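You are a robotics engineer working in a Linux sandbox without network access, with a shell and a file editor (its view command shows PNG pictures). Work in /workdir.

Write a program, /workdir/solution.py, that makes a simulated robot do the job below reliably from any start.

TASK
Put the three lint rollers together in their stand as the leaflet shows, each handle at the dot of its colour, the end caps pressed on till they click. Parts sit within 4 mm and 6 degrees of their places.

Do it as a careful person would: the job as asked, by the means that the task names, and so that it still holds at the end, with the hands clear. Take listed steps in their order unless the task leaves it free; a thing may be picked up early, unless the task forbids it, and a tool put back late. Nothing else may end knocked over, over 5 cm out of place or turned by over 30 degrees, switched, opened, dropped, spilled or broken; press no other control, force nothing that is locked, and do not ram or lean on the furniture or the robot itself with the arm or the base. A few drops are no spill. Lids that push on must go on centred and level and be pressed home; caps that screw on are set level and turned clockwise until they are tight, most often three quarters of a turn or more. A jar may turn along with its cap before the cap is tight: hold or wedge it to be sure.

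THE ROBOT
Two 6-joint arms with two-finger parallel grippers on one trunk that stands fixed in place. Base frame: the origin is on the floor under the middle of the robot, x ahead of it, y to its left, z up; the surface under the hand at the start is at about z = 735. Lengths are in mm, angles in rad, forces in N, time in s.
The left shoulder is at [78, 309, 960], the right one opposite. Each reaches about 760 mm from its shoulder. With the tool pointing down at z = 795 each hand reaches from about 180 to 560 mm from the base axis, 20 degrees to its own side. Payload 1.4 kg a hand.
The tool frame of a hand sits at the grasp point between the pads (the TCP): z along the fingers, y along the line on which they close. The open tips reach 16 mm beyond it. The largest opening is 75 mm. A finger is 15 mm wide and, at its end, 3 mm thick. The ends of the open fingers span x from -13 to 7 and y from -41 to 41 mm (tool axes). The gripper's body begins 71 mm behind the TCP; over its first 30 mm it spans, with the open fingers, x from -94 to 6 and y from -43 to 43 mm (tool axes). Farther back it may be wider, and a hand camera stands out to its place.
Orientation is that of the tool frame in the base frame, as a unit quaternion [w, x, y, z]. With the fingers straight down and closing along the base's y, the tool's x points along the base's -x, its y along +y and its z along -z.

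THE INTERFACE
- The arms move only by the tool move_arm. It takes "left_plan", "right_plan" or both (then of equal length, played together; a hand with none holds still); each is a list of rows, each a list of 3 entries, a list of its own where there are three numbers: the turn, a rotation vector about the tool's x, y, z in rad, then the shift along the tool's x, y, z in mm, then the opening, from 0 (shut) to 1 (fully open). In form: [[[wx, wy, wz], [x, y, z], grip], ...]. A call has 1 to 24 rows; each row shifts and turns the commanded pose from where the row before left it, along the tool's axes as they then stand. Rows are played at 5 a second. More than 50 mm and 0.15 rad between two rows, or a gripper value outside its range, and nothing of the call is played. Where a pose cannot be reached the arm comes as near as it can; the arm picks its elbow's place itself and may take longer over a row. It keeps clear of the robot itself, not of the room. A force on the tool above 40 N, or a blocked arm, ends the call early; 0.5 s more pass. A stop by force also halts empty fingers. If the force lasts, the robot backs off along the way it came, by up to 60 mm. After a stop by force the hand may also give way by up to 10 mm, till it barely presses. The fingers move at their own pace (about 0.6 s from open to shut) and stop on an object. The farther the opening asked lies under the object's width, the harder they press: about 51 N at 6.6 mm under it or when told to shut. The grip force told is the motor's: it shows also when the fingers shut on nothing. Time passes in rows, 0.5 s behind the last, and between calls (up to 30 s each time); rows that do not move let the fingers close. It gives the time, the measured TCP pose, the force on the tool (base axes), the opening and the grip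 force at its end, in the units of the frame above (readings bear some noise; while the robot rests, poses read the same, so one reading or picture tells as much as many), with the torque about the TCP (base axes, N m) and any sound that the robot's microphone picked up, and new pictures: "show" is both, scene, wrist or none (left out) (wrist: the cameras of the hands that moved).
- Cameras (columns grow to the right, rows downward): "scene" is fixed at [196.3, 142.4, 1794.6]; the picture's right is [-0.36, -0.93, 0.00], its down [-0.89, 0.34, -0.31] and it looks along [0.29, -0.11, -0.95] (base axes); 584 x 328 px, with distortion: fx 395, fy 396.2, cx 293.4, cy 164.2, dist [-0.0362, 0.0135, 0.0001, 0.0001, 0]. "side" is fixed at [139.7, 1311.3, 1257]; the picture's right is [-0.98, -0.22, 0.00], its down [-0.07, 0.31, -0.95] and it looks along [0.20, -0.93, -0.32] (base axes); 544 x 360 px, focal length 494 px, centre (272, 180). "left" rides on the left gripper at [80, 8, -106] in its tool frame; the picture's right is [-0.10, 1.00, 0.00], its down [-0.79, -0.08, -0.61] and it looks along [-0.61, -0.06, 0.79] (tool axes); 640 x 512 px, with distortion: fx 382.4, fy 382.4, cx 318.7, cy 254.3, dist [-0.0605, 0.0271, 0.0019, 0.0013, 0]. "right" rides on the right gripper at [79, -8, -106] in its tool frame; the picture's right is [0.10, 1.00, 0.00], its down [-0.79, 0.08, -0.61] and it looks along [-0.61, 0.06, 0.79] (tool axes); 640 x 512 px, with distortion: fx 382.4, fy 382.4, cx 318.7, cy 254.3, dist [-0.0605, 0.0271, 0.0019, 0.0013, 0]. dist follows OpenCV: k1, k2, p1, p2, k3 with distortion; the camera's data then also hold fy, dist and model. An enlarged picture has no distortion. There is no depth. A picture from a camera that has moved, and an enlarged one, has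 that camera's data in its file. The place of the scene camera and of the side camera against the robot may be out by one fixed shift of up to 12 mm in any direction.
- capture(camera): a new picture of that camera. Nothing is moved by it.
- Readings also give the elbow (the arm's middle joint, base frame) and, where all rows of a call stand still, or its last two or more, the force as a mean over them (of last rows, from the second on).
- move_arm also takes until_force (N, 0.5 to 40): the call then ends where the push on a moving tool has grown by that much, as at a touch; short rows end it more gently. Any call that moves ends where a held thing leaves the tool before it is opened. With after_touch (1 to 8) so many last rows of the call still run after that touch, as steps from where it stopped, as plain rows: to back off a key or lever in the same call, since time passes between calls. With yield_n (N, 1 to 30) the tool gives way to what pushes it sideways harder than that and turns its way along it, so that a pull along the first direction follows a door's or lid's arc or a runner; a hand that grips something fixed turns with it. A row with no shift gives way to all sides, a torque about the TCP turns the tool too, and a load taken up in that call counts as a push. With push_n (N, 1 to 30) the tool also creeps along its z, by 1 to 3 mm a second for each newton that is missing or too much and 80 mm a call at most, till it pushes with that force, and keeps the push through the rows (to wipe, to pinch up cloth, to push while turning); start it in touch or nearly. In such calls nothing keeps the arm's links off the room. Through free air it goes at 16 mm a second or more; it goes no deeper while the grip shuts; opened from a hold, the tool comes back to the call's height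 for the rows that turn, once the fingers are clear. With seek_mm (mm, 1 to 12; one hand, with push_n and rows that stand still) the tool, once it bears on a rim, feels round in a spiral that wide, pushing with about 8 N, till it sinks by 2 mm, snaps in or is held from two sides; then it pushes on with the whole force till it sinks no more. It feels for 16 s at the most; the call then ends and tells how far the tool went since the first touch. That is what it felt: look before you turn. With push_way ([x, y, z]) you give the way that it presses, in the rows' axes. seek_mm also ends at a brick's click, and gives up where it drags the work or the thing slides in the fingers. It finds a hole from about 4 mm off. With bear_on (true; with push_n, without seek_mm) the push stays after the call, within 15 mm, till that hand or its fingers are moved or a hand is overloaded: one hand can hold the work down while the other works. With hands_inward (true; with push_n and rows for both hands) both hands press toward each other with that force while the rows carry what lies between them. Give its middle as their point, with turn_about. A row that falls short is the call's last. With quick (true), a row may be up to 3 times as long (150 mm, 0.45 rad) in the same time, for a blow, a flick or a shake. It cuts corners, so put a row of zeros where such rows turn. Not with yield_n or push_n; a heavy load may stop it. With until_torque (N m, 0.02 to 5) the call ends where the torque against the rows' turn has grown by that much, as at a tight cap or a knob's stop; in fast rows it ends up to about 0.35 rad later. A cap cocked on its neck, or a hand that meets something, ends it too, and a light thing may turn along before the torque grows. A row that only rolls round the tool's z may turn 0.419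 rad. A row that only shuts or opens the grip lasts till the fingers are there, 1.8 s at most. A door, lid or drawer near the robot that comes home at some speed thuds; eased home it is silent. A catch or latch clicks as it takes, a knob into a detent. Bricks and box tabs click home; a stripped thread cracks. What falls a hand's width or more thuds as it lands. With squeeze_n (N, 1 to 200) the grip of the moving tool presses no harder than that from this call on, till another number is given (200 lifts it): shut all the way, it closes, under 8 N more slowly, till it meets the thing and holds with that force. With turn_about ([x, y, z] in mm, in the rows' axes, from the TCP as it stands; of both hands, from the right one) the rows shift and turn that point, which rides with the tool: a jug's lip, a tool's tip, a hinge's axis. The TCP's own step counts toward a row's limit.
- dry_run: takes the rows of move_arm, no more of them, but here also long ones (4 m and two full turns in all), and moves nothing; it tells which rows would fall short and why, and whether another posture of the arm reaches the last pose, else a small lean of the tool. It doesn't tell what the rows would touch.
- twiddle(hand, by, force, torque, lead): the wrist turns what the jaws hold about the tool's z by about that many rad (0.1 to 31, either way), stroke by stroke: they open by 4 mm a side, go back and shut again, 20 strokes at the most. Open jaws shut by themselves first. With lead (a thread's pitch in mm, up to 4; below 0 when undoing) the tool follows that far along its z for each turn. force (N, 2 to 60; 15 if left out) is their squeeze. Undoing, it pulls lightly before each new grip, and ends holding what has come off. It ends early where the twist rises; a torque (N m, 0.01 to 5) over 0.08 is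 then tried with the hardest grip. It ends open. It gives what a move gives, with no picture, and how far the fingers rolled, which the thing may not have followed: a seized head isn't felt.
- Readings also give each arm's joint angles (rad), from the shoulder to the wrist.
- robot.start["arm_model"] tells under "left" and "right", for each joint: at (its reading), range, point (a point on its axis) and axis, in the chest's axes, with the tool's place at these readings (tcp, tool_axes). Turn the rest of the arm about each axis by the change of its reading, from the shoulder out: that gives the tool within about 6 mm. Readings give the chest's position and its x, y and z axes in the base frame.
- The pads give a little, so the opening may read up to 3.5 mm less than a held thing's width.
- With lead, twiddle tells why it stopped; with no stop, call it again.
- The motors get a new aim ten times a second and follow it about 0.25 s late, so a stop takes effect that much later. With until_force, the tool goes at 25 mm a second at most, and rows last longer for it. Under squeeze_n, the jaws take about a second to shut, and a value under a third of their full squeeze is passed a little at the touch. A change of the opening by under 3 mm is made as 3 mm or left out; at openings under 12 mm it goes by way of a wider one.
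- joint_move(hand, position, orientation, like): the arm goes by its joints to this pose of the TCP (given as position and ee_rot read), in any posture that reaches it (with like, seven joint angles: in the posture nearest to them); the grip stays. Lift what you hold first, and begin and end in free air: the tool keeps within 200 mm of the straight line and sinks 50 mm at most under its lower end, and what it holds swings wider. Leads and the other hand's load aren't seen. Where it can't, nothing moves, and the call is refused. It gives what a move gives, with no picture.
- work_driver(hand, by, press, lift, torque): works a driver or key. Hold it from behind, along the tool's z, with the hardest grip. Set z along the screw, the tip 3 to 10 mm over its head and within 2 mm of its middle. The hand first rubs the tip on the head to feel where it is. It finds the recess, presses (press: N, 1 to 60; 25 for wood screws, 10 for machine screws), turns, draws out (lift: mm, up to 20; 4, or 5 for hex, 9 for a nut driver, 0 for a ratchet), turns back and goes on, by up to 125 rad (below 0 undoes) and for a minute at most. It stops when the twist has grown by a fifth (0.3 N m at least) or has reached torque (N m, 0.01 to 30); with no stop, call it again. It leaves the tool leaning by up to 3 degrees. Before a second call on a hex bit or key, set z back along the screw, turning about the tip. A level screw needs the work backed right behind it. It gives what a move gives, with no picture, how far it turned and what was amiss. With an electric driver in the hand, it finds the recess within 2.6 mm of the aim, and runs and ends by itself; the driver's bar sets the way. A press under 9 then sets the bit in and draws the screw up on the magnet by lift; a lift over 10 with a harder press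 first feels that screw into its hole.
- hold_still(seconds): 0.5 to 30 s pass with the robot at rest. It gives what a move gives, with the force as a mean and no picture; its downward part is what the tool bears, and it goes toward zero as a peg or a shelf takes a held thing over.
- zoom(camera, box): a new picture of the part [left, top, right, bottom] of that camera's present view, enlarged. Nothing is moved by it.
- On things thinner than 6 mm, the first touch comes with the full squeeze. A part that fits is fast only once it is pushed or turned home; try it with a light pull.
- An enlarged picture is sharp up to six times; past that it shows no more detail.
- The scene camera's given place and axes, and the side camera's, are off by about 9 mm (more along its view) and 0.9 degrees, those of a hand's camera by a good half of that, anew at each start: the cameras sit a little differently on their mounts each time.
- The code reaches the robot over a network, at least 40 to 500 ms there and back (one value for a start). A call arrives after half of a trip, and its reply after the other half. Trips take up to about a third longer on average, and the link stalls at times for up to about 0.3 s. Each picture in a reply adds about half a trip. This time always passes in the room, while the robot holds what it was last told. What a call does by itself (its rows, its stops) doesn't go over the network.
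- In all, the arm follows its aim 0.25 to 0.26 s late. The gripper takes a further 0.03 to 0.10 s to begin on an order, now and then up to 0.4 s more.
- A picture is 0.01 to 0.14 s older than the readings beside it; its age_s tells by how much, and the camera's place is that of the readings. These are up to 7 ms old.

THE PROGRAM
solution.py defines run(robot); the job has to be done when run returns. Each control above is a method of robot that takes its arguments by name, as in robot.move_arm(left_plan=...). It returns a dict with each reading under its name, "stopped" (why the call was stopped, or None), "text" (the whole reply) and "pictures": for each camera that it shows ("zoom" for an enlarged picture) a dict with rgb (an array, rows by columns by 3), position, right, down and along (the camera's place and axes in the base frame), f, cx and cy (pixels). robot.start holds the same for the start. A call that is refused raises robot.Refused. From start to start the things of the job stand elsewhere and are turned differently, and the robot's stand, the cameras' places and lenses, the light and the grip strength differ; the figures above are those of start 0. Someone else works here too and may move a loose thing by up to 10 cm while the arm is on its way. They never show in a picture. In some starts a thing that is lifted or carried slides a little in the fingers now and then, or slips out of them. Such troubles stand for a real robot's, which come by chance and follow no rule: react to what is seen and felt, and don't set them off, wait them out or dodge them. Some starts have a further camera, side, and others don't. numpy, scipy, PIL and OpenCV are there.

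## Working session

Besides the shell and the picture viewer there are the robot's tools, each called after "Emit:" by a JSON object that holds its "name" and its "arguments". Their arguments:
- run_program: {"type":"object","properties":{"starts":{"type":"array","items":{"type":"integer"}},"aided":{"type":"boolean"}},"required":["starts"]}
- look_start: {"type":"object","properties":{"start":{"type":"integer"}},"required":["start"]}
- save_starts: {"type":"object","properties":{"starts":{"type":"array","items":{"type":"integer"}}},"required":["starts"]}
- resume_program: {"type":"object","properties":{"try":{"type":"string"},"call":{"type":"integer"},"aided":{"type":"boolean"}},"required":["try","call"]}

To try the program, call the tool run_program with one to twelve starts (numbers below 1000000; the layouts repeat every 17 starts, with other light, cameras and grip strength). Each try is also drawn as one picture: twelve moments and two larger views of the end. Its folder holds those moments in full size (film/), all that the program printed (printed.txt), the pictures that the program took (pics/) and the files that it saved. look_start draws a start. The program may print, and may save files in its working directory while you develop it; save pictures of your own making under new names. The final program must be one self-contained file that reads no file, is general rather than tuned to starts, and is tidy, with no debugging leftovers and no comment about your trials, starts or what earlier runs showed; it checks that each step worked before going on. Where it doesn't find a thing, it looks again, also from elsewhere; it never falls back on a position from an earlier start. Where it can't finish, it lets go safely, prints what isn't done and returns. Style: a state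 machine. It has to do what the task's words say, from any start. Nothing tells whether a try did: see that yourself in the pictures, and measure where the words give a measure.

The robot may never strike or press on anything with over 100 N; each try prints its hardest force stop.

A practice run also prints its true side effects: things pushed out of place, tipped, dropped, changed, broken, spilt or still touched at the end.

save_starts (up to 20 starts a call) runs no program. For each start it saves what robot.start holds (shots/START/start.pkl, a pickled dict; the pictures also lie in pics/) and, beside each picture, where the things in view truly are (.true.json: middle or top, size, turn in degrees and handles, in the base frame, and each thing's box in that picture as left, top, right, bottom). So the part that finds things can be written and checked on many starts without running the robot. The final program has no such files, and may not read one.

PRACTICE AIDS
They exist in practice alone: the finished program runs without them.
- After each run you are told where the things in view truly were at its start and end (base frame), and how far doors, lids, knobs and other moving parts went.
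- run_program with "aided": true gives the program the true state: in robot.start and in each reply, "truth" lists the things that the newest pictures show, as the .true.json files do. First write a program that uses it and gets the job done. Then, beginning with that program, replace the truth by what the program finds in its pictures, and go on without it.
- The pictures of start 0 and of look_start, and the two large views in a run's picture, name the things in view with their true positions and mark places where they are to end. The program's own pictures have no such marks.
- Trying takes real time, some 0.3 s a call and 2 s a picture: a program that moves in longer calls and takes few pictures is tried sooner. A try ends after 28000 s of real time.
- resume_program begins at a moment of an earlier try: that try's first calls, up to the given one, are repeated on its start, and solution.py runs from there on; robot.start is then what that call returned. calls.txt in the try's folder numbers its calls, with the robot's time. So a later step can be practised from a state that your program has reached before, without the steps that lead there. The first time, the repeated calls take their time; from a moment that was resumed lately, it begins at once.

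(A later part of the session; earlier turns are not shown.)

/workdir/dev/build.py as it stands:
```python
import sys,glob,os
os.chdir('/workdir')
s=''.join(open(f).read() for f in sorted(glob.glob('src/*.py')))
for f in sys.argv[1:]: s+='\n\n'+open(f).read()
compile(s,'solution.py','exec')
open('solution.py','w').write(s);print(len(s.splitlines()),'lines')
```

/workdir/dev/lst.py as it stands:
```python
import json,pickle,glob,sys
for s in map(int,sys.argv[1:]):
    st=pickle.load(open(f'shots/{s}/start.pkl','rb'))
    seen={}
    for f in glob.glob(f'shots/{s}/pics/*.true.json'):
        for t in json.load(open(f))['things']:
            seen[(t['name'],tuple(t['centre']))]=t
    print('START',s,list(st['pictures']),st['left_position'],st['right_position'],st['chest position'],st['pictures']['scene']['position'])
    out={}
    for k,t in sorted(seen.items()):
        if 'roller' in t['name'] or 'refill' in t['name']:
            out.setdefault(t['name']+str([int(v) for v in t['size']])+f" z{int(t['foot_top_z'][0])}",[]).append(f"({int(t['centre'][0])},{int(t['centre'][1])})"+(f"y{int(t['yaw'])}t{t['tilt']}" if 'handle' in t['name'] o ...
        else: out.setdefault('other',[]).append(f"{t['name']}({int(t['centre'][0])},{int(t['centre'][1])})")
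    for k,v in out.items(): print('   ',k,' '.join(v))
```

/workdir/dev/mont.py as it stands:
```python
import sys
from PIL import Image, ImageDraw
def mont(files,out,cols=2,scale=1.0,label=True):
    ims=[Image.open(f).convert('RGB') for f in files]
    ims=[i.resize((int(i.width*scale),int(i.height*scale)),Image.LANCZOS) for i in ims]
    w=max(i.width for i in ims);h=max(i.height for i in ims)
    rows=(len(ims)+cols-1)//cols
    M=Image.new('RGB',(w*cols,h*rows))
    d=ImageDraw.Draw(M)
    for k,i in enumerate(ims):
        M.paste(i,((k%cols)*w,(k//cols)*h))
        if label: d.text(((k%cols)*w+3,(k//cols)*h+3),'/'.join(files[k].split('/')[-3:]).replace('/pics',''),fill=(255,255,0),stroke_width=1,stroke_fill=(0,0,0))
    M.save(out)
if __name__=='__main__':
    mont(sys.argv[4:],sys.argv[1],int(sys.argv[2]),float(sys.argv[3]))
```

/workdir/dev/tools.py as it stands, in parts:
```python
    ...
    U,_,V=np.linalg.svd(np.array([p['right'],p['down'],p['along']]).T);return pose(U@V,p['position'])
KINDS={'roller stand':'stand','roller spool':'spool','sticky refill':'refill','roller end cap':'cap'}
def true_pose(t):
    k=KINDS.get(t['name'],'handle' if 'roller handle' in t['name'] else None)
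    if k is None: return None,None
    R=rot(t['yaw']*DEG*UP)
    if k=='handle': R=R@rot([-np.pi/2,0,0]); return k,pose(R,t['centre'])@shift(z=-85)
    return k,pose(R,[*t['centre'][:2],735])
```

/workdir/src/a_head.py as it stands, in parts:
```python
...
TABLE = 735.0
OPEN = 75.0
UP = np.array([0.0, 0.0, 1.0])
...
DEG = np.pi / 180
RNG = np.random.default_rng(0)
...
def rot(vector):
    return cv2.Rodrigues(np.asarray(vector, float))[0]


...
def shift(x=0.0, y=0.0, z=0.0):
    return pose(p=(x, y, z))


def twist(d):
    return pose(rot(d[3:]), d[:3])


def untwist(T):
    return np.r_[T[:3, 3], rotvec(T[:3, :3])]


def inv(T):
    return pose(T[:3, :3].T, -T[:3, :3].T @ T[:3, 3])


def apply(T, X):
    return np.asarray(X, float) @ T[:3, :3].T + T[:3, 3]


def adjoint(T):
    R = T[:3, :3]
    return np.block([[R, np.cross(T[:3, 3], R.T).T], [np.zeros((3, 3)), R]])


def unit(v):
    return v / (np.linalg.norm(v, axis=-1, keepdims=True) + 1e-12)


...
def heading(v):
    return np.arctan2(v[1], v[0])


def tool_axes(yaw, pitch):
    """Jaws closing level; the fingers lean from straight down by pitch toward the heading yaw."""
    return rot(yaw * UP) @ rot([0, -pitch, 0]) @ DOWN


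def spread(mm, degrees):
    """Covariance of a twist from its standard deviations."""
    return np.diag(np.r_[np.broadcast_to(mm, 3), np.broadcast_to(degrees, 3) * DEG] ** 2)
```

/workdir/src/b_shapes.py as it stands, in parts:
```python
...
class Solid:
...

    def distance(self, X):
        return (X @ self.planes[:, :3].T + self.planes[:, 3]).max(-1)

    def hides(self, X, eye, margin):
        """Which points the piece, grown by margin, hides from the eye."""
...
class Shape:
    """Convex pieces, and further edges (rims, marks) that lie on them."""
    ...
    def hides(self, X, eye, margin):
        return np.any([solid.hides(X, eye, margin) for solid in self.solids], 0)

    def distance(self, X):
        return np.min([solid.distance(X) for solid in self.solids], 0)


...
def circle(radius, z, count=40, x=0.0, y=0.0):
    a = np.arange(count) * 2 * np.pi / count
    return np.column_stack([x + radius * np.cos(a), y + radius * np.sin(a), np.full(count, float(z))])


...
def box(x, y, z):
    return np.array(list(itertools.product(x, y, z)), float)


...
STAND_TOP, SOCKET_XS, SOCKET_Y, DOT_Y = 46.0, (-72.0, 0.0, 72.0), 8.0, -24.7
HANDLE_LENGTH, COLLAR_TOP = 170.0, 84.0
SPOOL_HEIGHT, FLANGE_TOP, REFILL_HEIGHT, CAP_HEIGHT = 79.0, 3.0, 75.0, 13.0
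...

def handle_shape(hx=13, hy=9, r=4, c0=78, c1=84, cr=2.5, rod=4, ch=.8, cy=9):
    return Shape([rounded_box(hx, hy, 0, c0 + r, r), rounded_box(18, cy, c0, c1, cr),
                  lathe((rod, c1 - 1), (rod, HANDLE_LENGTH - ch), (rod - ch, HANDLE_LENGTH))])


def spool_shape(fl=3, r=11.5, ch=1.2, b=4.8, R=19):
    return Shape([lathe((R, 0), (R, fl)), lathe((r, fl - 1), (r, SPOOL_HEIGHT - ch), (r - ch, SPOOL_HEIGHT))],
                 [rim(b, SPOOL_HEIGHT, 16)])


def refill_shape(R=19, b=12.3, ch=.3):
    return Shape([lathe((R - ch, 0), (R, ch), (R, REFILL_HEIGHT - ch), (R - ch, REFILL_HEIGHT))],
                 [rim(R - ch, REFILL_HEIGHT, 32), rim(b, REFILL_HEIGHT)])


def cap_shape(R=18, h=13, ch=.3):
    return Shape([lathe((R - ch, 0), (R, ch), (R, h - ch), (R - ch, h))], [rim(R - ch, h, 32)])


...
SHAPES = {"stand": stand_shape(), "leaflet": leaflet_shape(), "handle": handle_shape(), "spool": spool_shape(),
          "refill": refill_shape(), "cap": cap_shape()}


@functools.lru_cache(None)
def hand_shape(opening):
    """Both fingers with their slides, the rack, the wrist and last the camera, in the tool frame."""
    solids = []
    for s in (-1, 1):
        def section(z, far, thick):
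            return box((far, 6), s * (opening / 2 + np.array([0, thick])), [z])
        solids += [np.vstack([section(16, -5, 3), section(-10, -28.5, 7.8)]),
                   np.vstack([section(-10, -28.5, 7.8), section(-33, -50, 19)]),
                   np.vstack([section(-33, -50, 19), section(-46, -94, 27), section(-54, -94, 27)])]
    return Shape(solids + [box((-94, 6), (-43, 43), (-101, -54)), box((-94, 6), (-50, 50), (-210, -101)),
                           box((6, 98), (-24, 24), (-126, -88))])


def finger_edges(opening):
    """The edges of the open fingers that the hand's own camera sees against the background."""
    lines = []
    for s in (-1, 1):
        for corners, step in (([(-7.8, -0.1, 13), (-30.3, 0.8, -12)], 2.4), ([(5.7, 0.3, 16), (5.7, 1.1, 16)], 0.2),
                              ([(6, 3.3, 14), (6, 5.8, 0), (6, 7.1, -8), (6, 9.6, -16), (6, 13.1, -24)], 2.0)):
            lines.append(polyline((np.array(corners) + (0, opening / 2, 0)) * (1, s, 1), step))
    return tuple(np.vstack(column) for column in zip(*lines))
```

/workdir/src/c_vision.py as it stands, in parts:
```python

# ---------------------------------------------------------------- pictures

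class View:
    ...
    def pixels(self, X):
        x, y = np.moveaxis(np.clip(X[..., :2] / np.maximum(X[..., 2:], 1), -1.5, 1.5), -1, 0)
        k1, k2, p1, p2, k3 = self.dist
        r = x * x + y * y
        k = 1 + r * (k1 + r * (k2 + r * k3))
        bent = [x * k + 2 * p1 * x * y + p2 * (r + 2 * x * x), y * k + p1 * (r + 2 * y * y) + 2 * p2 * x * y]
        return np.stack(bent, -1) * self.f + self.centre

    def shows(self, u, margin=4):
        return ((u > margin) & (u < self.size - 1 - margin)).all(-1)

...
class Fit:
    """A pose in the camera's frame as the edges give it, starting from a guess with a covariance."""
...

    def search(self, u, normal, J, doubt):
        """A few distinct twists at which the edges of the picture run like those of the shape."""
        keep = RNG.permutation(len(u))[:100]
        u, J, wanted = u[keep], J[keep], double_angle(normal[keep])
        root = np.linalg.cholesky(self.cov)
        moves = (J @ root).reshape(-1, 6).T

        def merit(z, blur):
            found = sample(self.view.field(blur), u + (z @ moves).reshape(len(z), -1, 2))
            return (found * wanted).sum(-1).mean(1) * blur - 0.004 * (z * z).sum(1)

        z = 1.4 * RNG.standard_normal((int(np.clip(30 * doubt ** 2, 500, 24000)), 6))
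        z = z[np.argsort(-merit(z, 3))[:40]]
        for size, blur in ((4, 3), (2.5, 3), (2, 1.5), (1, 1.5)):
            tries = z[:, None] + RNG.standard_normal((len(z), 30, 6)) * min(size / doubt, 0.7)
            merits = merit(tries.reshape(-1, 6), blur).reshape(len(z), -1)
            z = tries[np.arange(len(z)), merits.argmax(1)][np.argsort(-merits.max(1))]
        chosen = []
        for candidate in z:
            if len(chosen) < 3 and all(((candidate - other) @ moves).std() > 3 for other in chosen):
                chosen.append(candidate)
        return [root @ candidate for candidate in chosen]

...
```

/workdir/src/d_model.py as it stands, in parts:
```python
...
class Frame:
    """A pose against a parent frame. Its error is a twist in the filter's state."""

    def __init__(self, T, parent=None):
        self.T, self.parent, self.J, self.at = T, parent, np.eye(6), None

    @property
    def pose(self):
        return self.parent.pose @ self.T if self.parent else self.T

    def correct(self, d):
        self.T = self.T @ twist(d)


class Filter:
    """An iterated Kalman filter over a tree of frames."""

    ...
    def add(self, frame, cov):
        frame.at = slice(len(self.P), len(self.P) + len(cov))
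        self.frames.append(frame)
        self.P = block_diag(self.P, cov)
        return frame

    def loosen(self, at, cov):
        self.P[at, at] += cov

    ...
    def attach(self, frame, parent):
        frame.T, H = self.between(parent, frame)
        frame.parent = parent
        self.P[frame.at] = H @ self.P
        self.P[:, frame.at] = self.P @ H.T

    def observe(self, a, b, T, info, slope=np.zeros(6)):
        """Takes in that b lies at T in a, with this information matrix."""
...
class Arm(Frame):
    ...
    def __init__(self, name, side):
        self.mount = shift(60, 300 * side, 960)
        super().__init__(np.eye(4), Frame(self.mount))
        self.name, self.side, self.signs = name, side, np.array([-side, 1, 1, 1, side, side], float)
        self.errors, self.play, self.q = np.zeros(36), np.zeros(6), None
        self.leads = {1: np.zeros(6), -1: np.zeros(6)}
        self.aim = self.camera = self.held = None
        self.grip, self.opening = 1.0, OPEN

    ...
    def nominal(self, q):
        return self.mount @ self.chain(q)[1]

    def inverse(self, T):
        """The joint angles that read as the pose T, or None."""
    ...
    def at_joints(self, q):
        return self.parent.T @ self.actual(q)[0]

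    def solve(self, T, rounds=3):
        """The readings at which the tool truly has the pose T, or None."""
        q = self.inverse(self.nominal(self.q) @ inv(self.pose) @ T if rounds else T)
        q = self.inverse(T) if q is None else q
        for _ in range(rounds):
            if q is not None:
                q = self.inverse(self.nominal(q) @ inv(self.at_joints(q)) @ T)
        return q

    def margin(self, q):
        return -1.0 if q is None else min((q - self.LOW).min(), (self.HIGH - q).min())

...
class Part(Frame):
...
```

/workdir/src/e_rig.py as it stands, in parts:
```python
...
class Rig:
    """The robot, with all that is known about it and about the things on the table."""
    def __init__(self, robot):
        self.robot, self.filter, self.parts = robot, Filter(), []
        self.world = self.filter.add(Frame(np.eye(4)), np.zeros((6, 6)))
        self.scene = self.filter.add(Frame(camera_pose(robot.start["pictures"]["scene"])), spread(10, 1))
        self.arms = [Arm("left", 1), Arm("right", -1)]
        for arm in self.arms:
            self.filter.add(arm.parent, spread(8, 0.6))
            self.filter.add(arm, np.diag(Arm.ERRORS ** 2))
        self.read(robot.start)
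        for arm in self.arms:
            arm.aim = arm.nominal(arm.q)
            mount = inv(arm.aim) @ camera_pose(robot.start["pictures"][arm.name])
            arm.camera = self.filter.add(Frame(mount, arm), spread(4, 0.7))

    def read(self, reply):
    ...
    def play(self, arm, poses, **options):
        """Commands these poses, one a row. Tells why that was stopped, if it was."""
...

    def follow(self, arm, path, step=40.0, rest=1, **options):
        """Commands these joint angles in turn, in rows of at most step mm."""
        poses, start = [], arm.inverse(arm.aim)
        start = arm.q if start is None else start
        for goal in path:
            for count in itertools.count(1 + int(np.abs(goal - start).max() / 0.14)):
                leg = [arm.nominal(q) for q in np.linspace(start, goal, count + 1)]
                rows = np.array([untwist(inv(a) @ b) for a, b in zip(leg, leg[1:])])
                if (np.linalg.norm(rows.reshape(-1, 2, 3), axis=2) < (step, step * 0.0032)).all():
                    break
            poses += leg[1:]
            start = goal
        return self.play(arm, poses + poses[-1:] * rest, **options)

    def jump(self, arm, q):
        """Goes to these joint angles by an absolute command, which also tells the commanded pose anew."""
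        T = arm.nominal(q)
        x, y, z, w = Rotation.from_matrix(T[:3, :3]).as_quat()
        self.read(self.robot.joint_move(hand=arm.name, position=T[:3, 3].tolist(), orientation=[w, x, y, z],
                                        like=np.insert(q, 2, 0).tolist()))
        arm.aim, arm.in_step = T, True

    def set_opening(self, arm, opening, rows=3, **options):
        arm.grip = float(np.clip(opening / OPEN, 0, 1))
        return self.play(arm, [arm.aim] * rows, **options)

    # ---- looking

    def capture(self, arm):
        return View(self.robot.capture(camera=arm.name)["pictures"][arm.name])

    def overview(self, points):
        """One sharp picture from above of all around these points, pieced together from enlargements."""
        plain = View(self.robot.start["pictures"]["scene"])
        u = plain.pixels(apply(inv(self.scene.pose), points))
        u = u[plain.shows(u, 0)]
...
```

View /workdir/tmp/m.png

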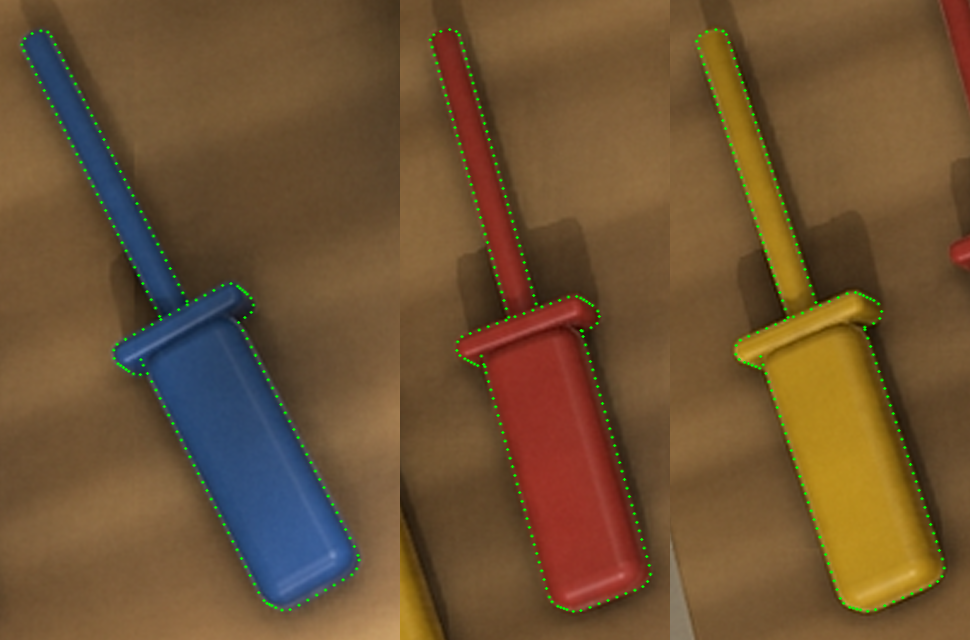

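```bash
cd /workdir; python3 - <<'E'
s=open('src/b_shapes.py').read()
s=s.replace("hx=13, hy=9, r=4, c0=78, c1=84, cr=2.5","hx=12.8, hy=9, r=5, c0=75.5, c1=81.8, cr=2.9").replace("170.0, 84.0","170.0, 82.0")
s=s.replace("def spool_shape(fl=3, r=11.5, ch=1.2, b=4.8, R=19)","def spool_shape(fl=2.6, r=11.5, ch=1.2, b=4.5, R=18.9)")
s=s.replace('''    def distance(self, X):
        return (X @ self.planes[:, :3].T + self.planes[:, 3]).max(-1)
''','''    def gap(self, X):
        """How near the nearest of these points is, up to 50 mm."""
        X = X[((X - self.centre) ** 2).sum(1) < (self.radius + 50) ** 2]
        return (X @ self.planes[:, :3].T + self.planes[:, 3]).max(1).min(initial=50)
''').replace('''    def distance(self, X):
        return np.min([solid.distance(X) for solid in self.solids], 0)
''','''    def gap(self, X):
        return min(solid.gap(X) for solid in self.solids)
''')
s=s.replace('''def hand_shape(opening):
    """Both fingers with their slides, the rack, the wrist and last the camera, in the tool frame."""''','''def hand_shape(opening, whole=True):
    """Both fingers with their slides, and for the whole hand the rack, wrist and camera, in the tool frame."""''')
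i=s.index("    return Shape(solids + [box((-94, 6), (-43, 43)");j=s.index("def finger_edges")
s=s[:i]+'''    if whole:
        solids += [box((-94, 6), (-43, 43), (-101, -54)), box((-94, 6), (-50, 50), (-210, -101)),
                   box((6, 98), (-24, 24), (-126, -88))]
    return Shape(solids)


'''+s[j:]
open('src/b_shapes.py','w').write(s)
s=open('src/d_model.py').read()
s=s.replace('''        self.leads = {1: np.zeros(6), -1: np.zeros(6)}
        self.aim = self.camera = self.held = None
''','''        self.way = np.ones(6)
        self.leads = np.outer((1, -1), (0.3, 0.5, 0.6, 0.2, 0.3, 0.3)) * DEG
        self.aim = self.camera = self.held = None
        self.in_step = False
''')
s=s.replace('''    def solve(self, T, rounds=3):
        """The readings at which the tool truly has the pose T, or None."""
        q = self.inverse(self.nominal(self.q) @ inv(self.pose) @ T if rounds else T)
        q = self.inverse(T) if q is None else q
        for _ in range(rounds):
''','''    @property
    def lead(self):
        """How far the command has to run ahead of each joint, the way it last went."""
        return np.where(self.way > 0, *self.leads)

    def solve(self, T, rounds=3):
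        """The readings at which the tool truly has the pose T, or None."""
        q = self.inverse(T)
        for _ in range(rounds):
''')
open('src/d_model.py','w').write(s)
s=open('src/e_rig.py').read()
i=s.index("    def follow(");j=s.index("    def jump(")
s=s[:i]+'''    def follow(self, arm, path, step=45.0, rest=0, **options):
        """Takes the joints through these angles, leading them against their friction, in rows of at most step mm."""
        poses, command, start = [], arm.inverse(arm.aim), arm.q
        for goal in path:
            arm.way = np.where(np.abs(goal - start) > 0.1 * DEG, np.sign(goal - start), arm.way)
            if np.abs(start + arm.lead - command).max() > 0.3 * DEG and step < 45:
                poses += arm.steps(command, start + arm.lead, 45)
                command = start + arm.lead
            poses += arm.steps(command, goal + arm.lead, step)
            start, command = goal, goal + arm.lead
        return self.play(arm, poses + poses[-1:] * rest, **options)

    def settle(self, arm, T, back, within=0.5, tries=4):
        """Brings the tool to T, each time with a short run-up from T shifted by back. Tells what it is off by."""
        goal = arm.solve(T)
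        run = goal - arm.solve(shift(*back) @ T)
        run = np.where(run < 0, -1, 1) * np.maximum(np.abs(run), 0.4 * DEG)
        for _ in range(tries):
            self.follow(arm, [goal - run, goal], step=8, rest=1)
            arm.leads[(arm.way < 0).astype(int), np.arange(6)] += np.clip(goal - arm.q, -0.7 * DEG, 0.7 * DEG)
            off = untwist(inv(T) @ arm.pose)
            if np.linalg.norm(off * (1, 1, 1, 60, 60, 60)) < within:
                break
        return off

'''+s[j:]
s=s.replace('''    # ---- looking
''','''    def obstacles(self, *without):
        return np.vstack([self.clutter] + [apply(part.pose, part.shape.cloud) for part in self.parts
                                           if not (part.lost or part in without or isinstance(part.parent, Arm))])

    @staticmethod
    def clearance(cloud, T, shape):
        """The gap between a shape at the pose T and the table or these points."""
        return min(shape.gap(apply(inv(T), cloud)), apply(T, shape.points)[:, 2].min() - TABLE)

    def route(self, arm, goal):
        """Joint angles that lead to the goal with the hand and its load clear of everything, or None."""
        cloud, hand = self.obstacles(), hand_shape(round(max(arm.opening, arm.grip * OPEN)))

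        def gap(q):
            T = arm.at_joints(q)
            load = self.clearance(cloud, T @ arm.held.T, arm.held.shape) if arm.held else 50
            return min(self.clearance(cloud, T, hand), load), T[:3, 3]

        def free(a, b):
            at, length = 0.0, np.abs(b - a) @ (600, 600, 450, 250, 200, 140)
            while at < length:
                room, place = gap(a + (b - a) * at / length)
                if room < min([25] + [end - 2 + 0.15 * np.linalg.norm(place - spot) for end, spot in ends]):
                    return False
                at += max(room, 12)
            return True

        def aside(q, size):
            T = arm.nominal(q)
            inward = unit((arm.mount - T)[:3, 3] * (1, 1, 0))
            move = size * RNG.uniform((0.2, -0.2, -0.4), (1, 1, 0.4)) @ [UP, inward, np.cross(UP, inward)]
            q = arm.inverse(pose(rot(np.cross(UP, inward) * RNG.uniform(0, size / 400)) @ T[:3, :3], T[:3, 3] + move))
            return q if arm.margin(q) > 0.05 else None

        ends = [gap(arm.q), gap(goal)]
        for size in np.r_[0, np.linspace(40, 260, 150)]:
            path = [arm.q] + [q for q in (aside(arm.q, size), aside(goal, size)) if size and q is not None] + [goal]
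            if all(free(a, b) for a, b in zip(path, path[1:])):
                return path[1:]
        return None

    def travel(self, arm, goal):
        path = self.route(arm, goal)
        return "no free way" if path is None else self.follow(arm, path, rest=1)

    def slide(self, arm, T, step=10.0, **options):
        """Moves the tool to T on a straight line."""
        start = arm.pose
        move = untwist(inv(start) @ T)
        count = 1 + int(np.linalg.norm(move * (1, 1, 1, 150, 150, 150)) / 30)
        return self.follow(arm, [arm.solve(start @ twist(move * k / count)) for k in range(1, count + 1)], step, **options)

    # ---- looking

    def visible(self, view, camera, part):
        """The edges of the part that the camera can see, as a function of its pose in the camera's frame."""
        others = [(other.shape, inv(other.pose) @ part.pose) for other in self.parts if not (other is part or other.lost)]

        def edges(T):
            eye = inv(T)[:3, 3]
            X, D = part.shape.edges(eye)
            seen = view.shows(view.pixels(apply(T, X))) & (apply(T, X)[:, 2] > 30)
            fingers = [(hand_shape(round(camera.parent.opening), False), camera.T @ T)] if camera.parent else []
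            for shape, into in others + fingers:
                if seen.any():
                    seen[seen] = ~shape.hides(apply(into, X[seen]), apply(into, eye), 1.2)
            return X[seen], D[seen]
        return edges

    def see(self, view, camera, part, slack):
        """Follows a part that may have shifted by slack. True: seen; False: not where it should be; None: hidden."""
        edges, guess = self.visible(view, camera, part), inv(camera.pose) @ part.pose
        doubt = self.filter.doubt(camera, part)
        fit = Fit(view, edges, guess, doubt)
        if fit.expected < 30:
            return None
        if fit.share < 0.85 or fit.surprise > 15:
            shifted = Fit(view, edges, guess, doubt + slack)
            if shifted.good and (shifted.share > fit.share + 0.1 or fit.surprise > 15):
                fit = shifted
                self.filter.loosen(part.at, slack)
        if fit.good:
            self.take_in(camera, part, fit)
        return fit.good

    def take_in(self, camera, part, fit):
        telling = np.r_[np.ones(5), part.kind not in ROUND]
        self.filter.observe(camera, part, fit.T, fit.info * np.outer(telling, telling), fit.slope * telling)

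    def see_fingers(self, view, arm):
        """Finds how the camera sits on the hand."""
        fit = Fit(view, lambda T: finger_edges(arm.opening), inv(arm.camera.T), self.filter.doubt(arm.camera, arm))
        if fit.good:
            self.filter.observe(arm.camera, arm, fit.T, fit.info / 2, fit.slope / 2)
        return fit.good
''')
s=s.replace("        self.world = self","        self.clutter = np.zeros((0, 3))\n        self.world = self")
open('src/e_rig.py','w').write(s)
s=open('src/d_model.py').read()
s=s.replace('''    def margin(self, q):''','''    def steps(self, start, goal, step):
        """Poses on the way between two joint angles, at most step mm apart."""
        for count in itertools.count(1 + int(np.abs(goal - start).max() / 0.14)):
            poses = [self.nominal(q) for q in np.linspace(start, goal, count + 1)]
            rows = np.array([untwist(inv(a) @ b) for a, b in zip(poses, poses[1:])])
            if (np.linalg.norm(rows.reshape(-1, 2, 3), axis=2) < (step, min(step * 0.006, 0.14))).all():
                return poses[1:]

    def margin(self, q):''')
open('src/d_model.py','w').write(s)
s=open('src/c_vision.py').read()
s=s.replace('''    def search(self, u,''','''    @property
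    def good(self):
        return bool(self.share > 0.6 and self.count >= 20 and self.surprise < 30)

    def search(self, u,''')
open('src/c_vision.py','w').write(s)
s=open('src/b_shapes.py').read()
s=s.replace('''"refill": refill_shape(), "cap": cap_shape()}
''','''"refill": refill_shape(), "cap": cap_shape()}
ROUND = ("spool", "refill", "cap")
''')
open('src/b_shapes.py','w').write(s)
E
cat > dev/log.py <<'E'
# ---- development only
import pickle,time,os,sys,traceback
np.set_printoptions(precision=2,suppress=True,linewidth=220)
LOG=open('dev.txt','w');SHOTS=[];CUR={}
def say(*a):
    print(*[f'{x:.2f}' if isinstance(x,(float,np.floating)) else x for x in a],file=LOG,flush=True)
def tw(d): return np.r_[d[:3],d[3:]/DEG]
class Spy:
    def __init__(s,robot): s.r=robot;s.start=robot.start;s.Refused=robot.Refused;s.n=0;s.t=0;s.truth=robot.start.get('truth');s.last=robot.start
    def __getattr__(s,name):
        def call(**k):
            out=getattr(s.r,name)(**k);s.n+=1
            if 'truth' in out: s.truth=out['truth']
            if 'time' in out and 'left_position' in out: s.t=out['time'];s.last=out
            extra=[l for l in out['text'].split('\n') if not l.startswith(('left_','right_','time','chest','left j','right j','truth'))] if name not in('capture','zoom') else []
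            if out.get('stopped') or extra: say(f'   #{s.n} {name}',out.get('stopped'),'|',' '.join(extra)[:300])
            if out.get('pictures'): CUR['pic']=list(out['pictures'].values())[0]
            return out
        return call
_capture=Rig.capture
def capture(self,arm,*a,**k):
    v=_capture(self,arm,*a,**k);v.n=self.robot.n;v.marks=[];v.pic=CUR['pic'];v.arm=arm.name;v.opening=arm.opening;v.mount=arm.camera.T.copy();flush();SHOTS.append(v);return v
Rig.capture=capture
def flush():
    while SHOTS:
        v=SHOTS.pop();im=v.rgb.copy()
        for name,T,X,good in v.marks:
            for p in v.pixels(apply(T,X)): cv2.circle(im,(int(p[0]*8),int(p[1]*8)),7,(0,255,0) if good else (255,0,255),-1,cv2.LINE_AA,3)
        cv2.imwrite(f'v{v.n:04d}.jpg',im[...,::-1],[1,85])
        pickle.dump(dict(pic={**v.pic,'rgb':cv2.imencode('.png',v.rgb)[1]},marks=v.marks,arm=v.arm,opening=v.opening,mount=v.mount),open(f'v{v.n:04d}.pkl','wb'))
_Fit=Fit.__init__
def fit_init(self,*a,**k):
    _Fit(self,*a,**k);CUR.setdefault('fits',[]).append(self)
Fit.__init__=fit_init
def name_of(r,p): return p.kind+str([q for q in r.parts if q.kind==p.kind].index(p))
def report(view,name,good):
    fits=CUR.get('fits',[])
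    if not fits: return
    f=max(fits,key=lambda f:f.share)
    if hasattr(view,'marks'): view.marks.append((name,f.T,f.edges(f.T)[0],good))
    say(f'     v{getattr(view,"n",0)} {name} {good}',' '.join(f'[{f.count} {f.share:.2f} s{f.surprise:.0f}]' for f in fits),np.round(tw(untwist(inv(f.guess)@f.T)),1))
_see=Rig.see
def see(self,view,camera,part,*a,**k):
    CUR['fits']=[];good=_see(self,view,camera,part,*a,**k)
    if good is not None: report(view,name_of(self,part),good)
    return good
Rig.see=see
_sf=Rig.see_fingers
def see_fingers(self,view,arm):
    CUR['fits']=[];good=_sf(self,view,arm);report(view,'fingers',good);return good
Rig.see_fingers=see_fingers
E
cat > dev/x2.py <<'E'
LYING=pose(np.array([[0,0,1],[1,0,0],[0,1,0.]]),(-85,0,9))
KINDS={'roller stand':'stand','roller spool':'spool','sticky refill':'refill','roller end cap':'cap'}
def on_table(part,mm,deg):
    A=adjoint(inv(pose(part.pose[:3,:3],part.pose[:3,3]-apply(part.pose,part.shape.centre))))
    return A@spread((mm,mm,.2),(.2,.2,deg))@A.T
def boot(robot):
    r=Rig(Spy(robot));seen={}
    for a in r.arms:
        r.jump(a,a.inverse(pose(tool_axes(a.side*65*DEG,0),a.mount[:3,3]+[250*np.cos(65*DEG),a.side*250*np.sin(65*DEG),45])))
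    r.robot.capture(camera='scene')
    for t in r.robot.truth:
        k=KINDS.get(t['name'],'handle' if 'roller handle' in t['name'] else None)
        if k is None: continue
        T=pose(rot(t['yaw']*DEG*UP),[*t['centre'][:2],735])
        if k=='handle': T=T@pose(rot(90*DEG*UP))@LYING
        p=Part(k,T,r.world);p.name=t['name'];r.filter.add(p,on_table(p,.6,.6));r.parts.append(p)
    r.parts.sort(key=lambda p:['stand','handle','spool','refill','cap'].index(p.kind))
    return r
def look(r,a,parts=None,fingers=False):
    v=r.capture(a)
    if fingers: r.see_fingers(v,a)
    for p in parts or r.parts:
        r.see(v,a.camera,p,spread((6,2,6),(20,20,3)) if p is a.held else on_table(p,5,5))
def vantage(r,a,P,d,pitch,dyaw=0):
    yaw=heading(P-a.mount[:3,3])+dyaw*DEG;R=tool_axes(yaw,pitch*DEG)
    T=pose(R,P-R@(a.camera.T[:3,3]+d*np.array([-np.sin(.35),0,np.cos(.35)])))
    q=a.solve(T);say('vantage',T[:3,3],a.margin(q));say(r.travel(a,q))
def state(r,a,tag):
    say(f'#{r.robot.n} t{r.robot.t}',tag,'tcp',a.pose[:3,3],'open',a.opening,'grip',r.robot.last[a.name+'_grip_force'],'F',a.force)
    if a.held: say('      in hand',a.held.T[:3,3],'axis',a.held.T[:3,2],'alpha',np.degrees(np.arctan2(-a.held.T[0,2],-a.held.T[2,2])),'world axis',a.held.pose[:3,2],'sd',tw(np.sqrt(np.diag(r.filter.doubt(a,a.held)))))
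def settle(r,a,T,back,n=3,within=.5):
    for i in range(n):
        off=r.settle(a,T,back,tries=1);say('   settle',T[:3,:3]@off[:3],off[3:]/DEG,'dq',(a.q-a.solve(T))/DEG,'way',a.way.astype(int))
        if np.linalg.norm(off*(1,1,1,60,60,60))<within: break
def run(robot):
    try: main(robot)
    except Exception: say(traceback.format_exc())
    flush()
E
cat > dev/x3.py <<'E'
def main(robot):
    r=boot(robot);a=r.arms[0];st=r.parts[0]
    for d,p,y in((420,20,0),(330,35,15),(330,25,-15)):
        vantage(r,a,st.pose[:3,3],d,p,y);look(r,a,fingers=True)
    say('errors',a.errors[6:12]/DEG,'mount',a.camera.T[:3,3])
    for h,z,sq in zip([p for p in r.parts if p.kind=='handle'],(150,115,150),(1,1,3)):
        say('=====',h.name,z,sq)
        P=apply(h.pose,(0,0,z));yaw=heading(h.pose[:3,2])
        for pitch in range(15,60,5):
            G=pose(tool_axes(yaw,pitch*DEG),P)@shift(z=-10)
            if a.margin(a.solve(shift(z=70)@G))>.08: break
        say('pitch',pitch);a.grip=.5
        r.travel(a,a.solve(shift(z=70)@G));look(r,a,fingers=True)
        r.slide(a,shift(z=30)@G,rest=1);look(r,a,[h])
        P=apply(h.pose,(0,0,z));G=pose(tool_axes(heading(h.pose[:3,2]),pitch*DEG),P)@shift(z=-10)
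        settle(r,a,G,(0,0,12));look(r,a,[h]);state(r,a,'at grasp')
        r.set_opening(a,0,8,squeeze_n=sq);state(r,a,'shut')
        r.filter.attach(h,a);a.held=h;look(r,a,[h]);state(r,a,'shut')
        foot=apply(h.pose,(0,0,0));T0=a.pose;side=np.cross(h.pose[:3,2],UP);off=T0[:3,3]-P
        for ang in (15,30,45,60,75):
            Rr=rot(side*ang*DEG);T=pose(rot(side*max(0,ang-30)*.5*DEG)@T0[:3,:3],foot+Rr@(P-foot)+off)
            r.slide(a,T,step=8,rest=1);state(r,a,f'arc {ang}')
            v=r.capture(a);keep=h.T;best=None
            for t in np.arange(-10,41,10)*DEG:
                h.T=keep;C=pose(p=(0,0,10));h.T=C@pose(rot([0,-t,0]))@inv(C)@keep
                f=Fit(v,r.visible(v,a.camera,h),inv(a.camera.pose)@h.pose,spread((4,4,6),(5,3,6)))
                if best is None or f.share>best.share: best=f
            CUR['fits']=[best];report(v,'held',best.good);h.T=a.camera.T@best.T if best.good else keep;state(r,a,'seen')
        r.slide(a,shift(z=30)@a.pose,rest=3);look(r,a,[h]);state(r,a,'up')
        for ang in (75,60,45,30,15,2):
            Rr=rot(side*ang*DEG);T=pose(rot(side*max(0,ang-30)*.5*DEG)@T0[:3,:3],foot+Rr@(P-foot)+off+[5,0,0]);r.slide(a,T,step=12)
        r.set_opening(a,40);r.filter.attach(h,r.world);a.held=None;h.lost=True
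        r.slide(a,shift(z=70)@a.pose)
E
python3 dev/build.py dev/log.py dev/x2.py dev/x3.py; python3 dev/lst.py 5 13 | grep -E "START|handle|stand"
```

```text
955 lines
START 5 ['scene', 'right', 'left', 'side'] [278.4, 188.1, 1022.6] [268.3, -60.0, 968.5] [-0.2, 0.0, 960.0] [ 532.8  398.  2044.9]
    blue roller handle[36, 18, 170] z735 (319,376)y-93t90
    red roller handle[36, 18, 170] z735 (341,451)y-90t90
    roller stand[220, 84, 46] z735 (399,223)y-90t0
    yellow roller handle[36, 18, 170] z735 (322,521)y-95t90
START 13 ['scene', 'right', 'left', 'side'] [341.9, 194.7, 971.3] [270.8, -33.6, 969.4] [-0.2, -0.0, 960.1] [ 102.9  401.3 2093.1]
    blue roller handle[36, 18, 170] z735 (347,393)y-88t90
    red roller handle[36, 18, 170] z735 (325,461)y-92t90
    roller stand[220, 84, 46] z735 (393,241)y-81t0
    yellow roller handle[36, 18, 170] z735 (360,519)y-93t90
```

Emit:
{"name": "run_program", "arguments": {"starts": [0], "aided": true}}

```text
start 0: the program ran to its end; ended at 60 s after 38 calls; force stops 0; side effects: roller handle0 is still touched; picture: runs/007_start0/film.png
truly, at the start (base frame, mm): roller stand middle [540.0, 132.0, 758.0], turned 100.0 degrees; red roller handle middle [515.0, 408.0, 744.0], turned -90.0 degrees; roller spool middle [437.0, 156.0, 774.0], turned 160.0 degrees; sticky refill middle [397.0, -49.0, 772.0], turned -113.0 degrees; yellow roller handle middle [511.0, 469.0, 744.0], turned -86.0 degrees; roller spool middle [403.0, 247.0, 774.0], turned 26.0 degrees; sticky refill middle [356.0, -175.0, 772.0], turned -139.0 degrees; blue roller handle middle [489.0, 329.0, 744.0], turned -80.0 degrees; roller spool middle [485.0, -71.0, 774.0], turned 125.0 degrees; sticky refill middle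 [651.0, -181.0, 772.0], turned 52.0 degrees; roller end cap middle [428.0, 74.0, 741.0], turned -88.0 degrees; roller end cap middle [356.0, 47.0, 741.0], turned 1.0 degrees; roller end cap middle [562.0, -148.0, 741.0], turned 170.0 degrees; pot lid middle [425.0, -250.0, 740.0], turned -90.0 degrees; bottle cap middle [425.0, -320.0, 747.0], turned -90.0 degrees; pot lid middle [500.0, -250.0, 740.0], turned -90.0 degrees
truly, at the end (base frame, mm): roller stand middle [540.0, 132.0, 758.0], turned 100.0 degrees; red roller handle middle [524.0, 422.0, 744.0], turned -88.0 degrees; roller spool middle [437.0, 156.0, 774.0], turned 160.0 degrees; sticky refill middle [397.0, -49.0, 772.0], turned -113.0 degrees; yellow roller handle middle [511.0, 469.0, 744.0], turned -86.0 degrees; roller spool middle [403.0, 247.0, 774.0], turned 26.0 degrees; sticky refill middle [356.0, -175.0, 772.0], turned -139.0 degrees; blue roller handle middle [489.0, 329.0, 744.0], turned -80.0 degrees; roller spool middle [485.0, -71.0, 774.0], turned 125.0 degrees; sticky refill middle [651.0, -181.0, 772.0], turned 52.0 degrees; roller end cap middle [428.0, 74.0, 741.0], turned -88.0 degrees; roller end cap middle [356.0, 47.0, 741.0], turned 1.0 degrees; roller end cap middle [562.0, -148.0, 741.0], turned 170.0 degrees; lint roller leaflet middle [723.0, 168.0, 868.0], turned -92.0 degrees; toothbrush handle middle [410.0, -610.0, 770.0], turned -90.0 degrees; night cream pot middle [405.0, -463.0, 750.0], turned -90.0 degrees
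```

```bash
cd /workdir; cut -c1-210 runs/007_start0/dev.txt; ls runs/007_start0
```

```text
vantage [386.98 177.02 984.52] 0.54
None
     v5 fingers True [73 0.99 s16] [ 10.7  -0.7 -10.6   0.9  -0.1  -0.1]
     v5 stand0 True [246 0.96 s2] [ 15.3   7.8 -13.9   2.3  -2.9  -1.4]
     v5 handle2 True [60 1.00 s2] [ 0.7  0.1 -1.5  0.2  0.  -0.1]
     v5 spool0 True [107 0.97 s1] [-0.6  0.8  0.1 -0.2 -0.   0.2]
     v5 spool2 True [103 0.80 s0] [100 0.78 s0] [ 0.   0.5 -0.   0.   0.  -0.1]
     v5 refill0 True [156 0.96 s1] [ 0.2 -0.7  0.4 -0.  -0.1 -0.1]
     v5 cap0 True [72 0.83 s1] [72 0.83 s1] [-0.   0.5 -0.2 -0.1  0.1  0. ]
     v5 cap2 True [51 0.88 s2] [ 0.4 -0.2 -0.8 -0.2 -0.1  0. ]
vantage [380.67 136.51 885.65] 0.91
None
     v7 fingers True [73 0.99 s1] [ 0.   0.1 -0.2  0.1  0.   0.1]
     v7 stand0 True [233 0.97 s2] [-4.6 -3.   1.8 -0.3  0.5  0. ]
     v7 handle2 True [81 0.98 s1] [ 0.   0.2  0.3  0.2  0.1 -0. ]
     v7 spool0 True [98 0.75 s1] [98 0.75 s0] [-0.2  0.1 -0.  -0.1  0.1  0. ]
     v7 spool1 True [50 0.86 s4] [-1.2 -0.3  0.3 -0.1 -0.2  0.2]
     v7 spool2 True [103 0.80 s1] [108 0.84 s0] [-0.3 -0.2  0.1 -0.   0.1 -0.2]
     v7 refill2 True [134 0.82 s0] [137 0.84 s0] [-0.2  1.3  0.1 -0.  -0.  -0.6]
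     v7 cap0 True [70 0.80 s2] [71 0.82 s2] [-0.  -0.  -0.3 -0.3  0.2  0.9]
vantage [428.14 199.93 911.2 ] 0.82
None
     v9 fingers True [71 0.96 s0] [-0.   0.   0.   0.1  0.   0. ]
     v9 stand0 True [255 1.00 s0] [-0.5 -0.3  0.6  0.   0.1  0. ]
     v9 spool0 True [103 0.90 s1] [ 0.   0.2  0.1  0.1 -0.1  0. ]
     v9 spool2 True [102 0.82 s1] [104 0.84 s0] [ 0.3  0.2 -0.   0.   0.   0.3]
     v9 refill0 True [109 0.92 s0] [-0.1 -0.2  0.2 -0.  -0.   0. ]
     v9 cap0 True [73 0.84 s1] [73 0.84 s1] [ 0.1  0.1 -0.2 -0.1  0.1 -0. ]
     v9 cap1 True [49 0.83 s1] [48 0.83 s2] [-0.1 -0.2 -0.1  0.2  0.   0. ]
errors [-0.64 -1.35  1.64 -3.89 -1.69  0.54] mount [ 68.91   6.94 -95.01]
===== red roller handle 150 1
pitch 15
     v11 fingers True [73 0.99 s0] [-0.1  0.   0.   0.   0.  -0. ]
     v11 handle0 True [30 0.71 s6] [33 0.89 s5] [-3.3 -7.5 -8.6  1.2  1.4 -0.4]
     v11 handle1 False [17 0.57 s3] [24 0.63 s5] [ 7.   1.4  9.9 -0.4 -1.5  0.2]
     v13 handle0 True [45 0.69 s2] [58 0.67 s5] [-0.1 -0.1  1.  -0.1 -0.2  0. ]
   settle [-0.88  0.11 15.38] [-0.4   0.16  0.11] dq [ 0.1  -1.43 -0.73  2.24  0.45 -0.02] way [ 1  1  1 -1  1  1]
   settle [-1.17  0.67 14.75] [-0.4   0.15  0.04] dq [ 0.03 -1.46 -0.52  2.06  0.43 -0.02] way [ 1  1  1 -1  1  1]
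   settle [-1.5  -0.14 14.56] [-0.42  0.03  0.13] dq [ 0.11 -1.89  0.35  1.46  0.44 -0.02] way [ 1  1  1 -1  1  1]
     v17 handle0 True [62 0.66 s29] [58 0.56 s10] [-0.7  8.1  6.7 -0.5 -0.3  0.1]
#17 t23.8 at grasp tcp [568.9  412.23 758.57] open 38.00 grip 0.10 F [ 1.6  0.7 12.6]
#18 t31.1 shut tcp [570.38 413.47 762.2 ] open 35.60 grip 3.40 F [-1.6  0.6 12.6]
     v19 handle0 True [50 0.54 s5] [68 0.67 s2] [ 3.5  1.6  5.  -0.8 -1.6 -1.5]
#19 t31.1 shut tcp [570.4  413.49 762.  ] open 35.60 grip 3.40 F [-1.6  0.6 12.6]
      in hand [135.67   1.44 -18.58] axis [-0.97 -0.03  0.24] alpha 104.05 world axis [ 1.   -0.01  0.01] sd [0.35 1.06 0.29 0.43 0.14 0.61]
#20 t34.2 arc 15 tcp [565.27 409.95 791.83] open 0.00 grip 10.70 F [1.  1.9 0.1]
      in hand [135.67   1.44 -18.58] axis [-0.97 -0.03  0.24] alpha 104.05 world axis [ 1.   -0.01  0.  ] sd [0.35 1.06 0.29 0.43 0.14 0.61]
     v21 held True [74 0.84 s12] [ 4.5 -7.6  5.7 12.9  0.4  1.6]
#21 t34.2 seen tcp [565.27 409.95 791.83] open 0.00 grip 10.70 F [1.  1.9 0.1]
      in hand [126.46   5.41 -32.27] axis [-0.8  -0.03  0.6 ] alpha 126.96 world axis [ 0.92 -0.01 -0.39] sd [0.35 1.06 0.29 0.43 0.14 0.61]
#22 t37.3 arc 30 tcp [549.1  409.04 822.6 ] open 0.00 grip 11.40 F [ 2.3  0.4 -0.6]
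      in hand [126.46   5.41 -32.27] axis [-0.8  -0.03  0.6 ] alpha 126.96 world axis [ 0.92 -0.01 -0.4 ] sd [0.35 1.06 0.29 0.43 0.14 0.61]
     v23 held True [82 0.78 s6] [ 0.  -5.5  4.1  8.6  1.1  1.4]
#23 t37.3 seen tcp [549.1  409.04 822.6 ] open 0.00 grip 11.40 F [ 2.3  0.4 -0.6]
      in hand [127.27   5.3   42.6 ] axis [-0.96 -0.01  0.27] alpha 105.55 world axis [ 1.    0.01 -0.04] sd [0.35 1.06 0.29 0.43 0.14 0.61]
#24 t40.8 arc 45 tcp [530.99 414.76 857.24] open 0.00 grip 11.10 F [ 2.6  0.6 -0.3]
      in hand [127.27   5.3   42.6 ] axis [-0.96 -0.01  0.27] alpha 105.55 world axis [0.99 0.02 0.12] sd [0.35 1.06 0.29 0.43 0.14 0.61]
     v25 held True [57 0.78 s15] [-6.2 -5.3  8.2 14.9 -1.5 -1. ]
#25 t40.8 seen tcp [530.99 414.76 857.24] open 0.00 grip 11.10 F [ 2.6  0.6 -0.3]
      in hand [125.98  -0.91  28.46] axis [-0.76 -0.03  0.65] alpha 130.46 world axis [ 0.95  0.   -0.31] sd [0.35 1.06 0.29 0.43 0.14 0.61]
#26 t43.8 arc 60 tcp [500.88 415.73 881.44] open 0.00 grip 11.00 F [2.7 0.1 0.3]
      in hand [125.98  -0.91  28.46] axis [-0.76 -0.03  0.65] alpha 130.46 world axis [ 0.98  0.   -0.18] sd [0.35 1.06 0.29 0.43 0.14 0.61]
     v27 held True [23 0.88 s4] [ 0.5 -1.3 -9.3  6.5 -0.6  0.3]
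#27 t43.8 seen tcp [500.88 415.73 881.44] open 0.00 grip 11.00 F [2.7 0.1 0.3]
      in hand [134.19  -0.08   0.02] axis [-0.54 -0.04  0.84] alpha 146.97 world axis [ 0.89 -0.01 -0.46] sd [0.35 1.06 0.29 0.43 0.14 0.61]
#28 t46.9 arc 75 tcp [466.16 414.32 896.55] open 0.00 grip 10.60 F [1.4 1.2 0.2]
      in hand [134.19  -0.08   0.02] axis [-0.54 -0.04  0.84] alpha 146.97 world axis [ 0.94 -0.01 -0.33] sd [0.35 1.06 0.29 0.43 0.14 0.61]
     v29 held False [56 0.84 s32] [-3.9 -3.3 12.4 25.3  0.5 -1.5]
#29 t46.9 seen tcp [466.16 414.32 896.55] open 0.00 grip 10.60 F [1.4 1.2 0.2]
      in hand [134.19  -0.08   0.02] axis [-0.54 -0.04  0.84] alpha 146.97 world axis [ 0.94 -0.01 -0.33] sd [0.35 1.06 0.29 0.43 0.14 0.61]
#31 t49.7 up tcp [466.1  414.99 922.74] open 0.00 grip 10.70 F [ 0.4 -0.6 -0.2]
      in hand [134.19  -0.08   0.02] axis [-0.54 -0.04  0.84] alpha 146.97 world axis [ 0.94 -0.   -0.34] sd [0.35 1.06 0.29 0.43 0.14 0.61]
Traceback (most recent call last):
  File "solution.py", line 918, in run
    try: main(robot)
         ~~~~^^^^^^^
  File "solution.py", line 955, in main
    r.slide(a,shift(z=70)@a.pose)
    ~~~~~~~^^^^^^^^^^^^^^^^^^^^^^
  File "solution.py", line 760, in slide
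    return self.follow(arm, [arm.solve(start @ twist(move * k / count)) for k in range(1, count + 1)], step, **options)
           ~~~~~~~~~~~^^^^^^^^^^^^^^^^^^^^^^^^^^^^^^^^^^^^^^^^^^^^^^^^^^^^^^^^^^^^^^^^^^^^^^^^^^^^^^^^^^^^^^^^^^^^^^^^^
  File "solution.py", line 677, in follow
    arm.way = np.where(np.abs(goal - start) > 0.1 * DEG, np.sign(goal - start), arm.way)
                              ~~~~~^~~~~~~
TypeError: unsupported operand type(s) for -: 'NoneType' and 'float'

calls.txt
dev.txt
film
film.png
pics
printed.txt
solution.py
v0005.jpg
v0005.pkl
v0007.jpg
v0007.pkl
v0009.jpg
v0009.pkl
v0011.jpg
v0011.pkl
v0013.jpg
v0013.pkl
v0017.jpg
v0017.pkl
v0019.jpg
v0019.pkl
v0021.jpg
v0021.pkl
v0023.jpg
v0023.pkl
v0025.jpg
v0025.pkl
v0027.jpg
v0027.pkl
v0029.jpg
v0029.pkl
v0031.jpg
v0031.pkl
```

```bash
cd /workdir; python3 dev/mont.py tmp/m.png 3 0.8 runs/007_start0/v00{05,11,13,17,19,21}.jpg
```

```text
(no output)
```

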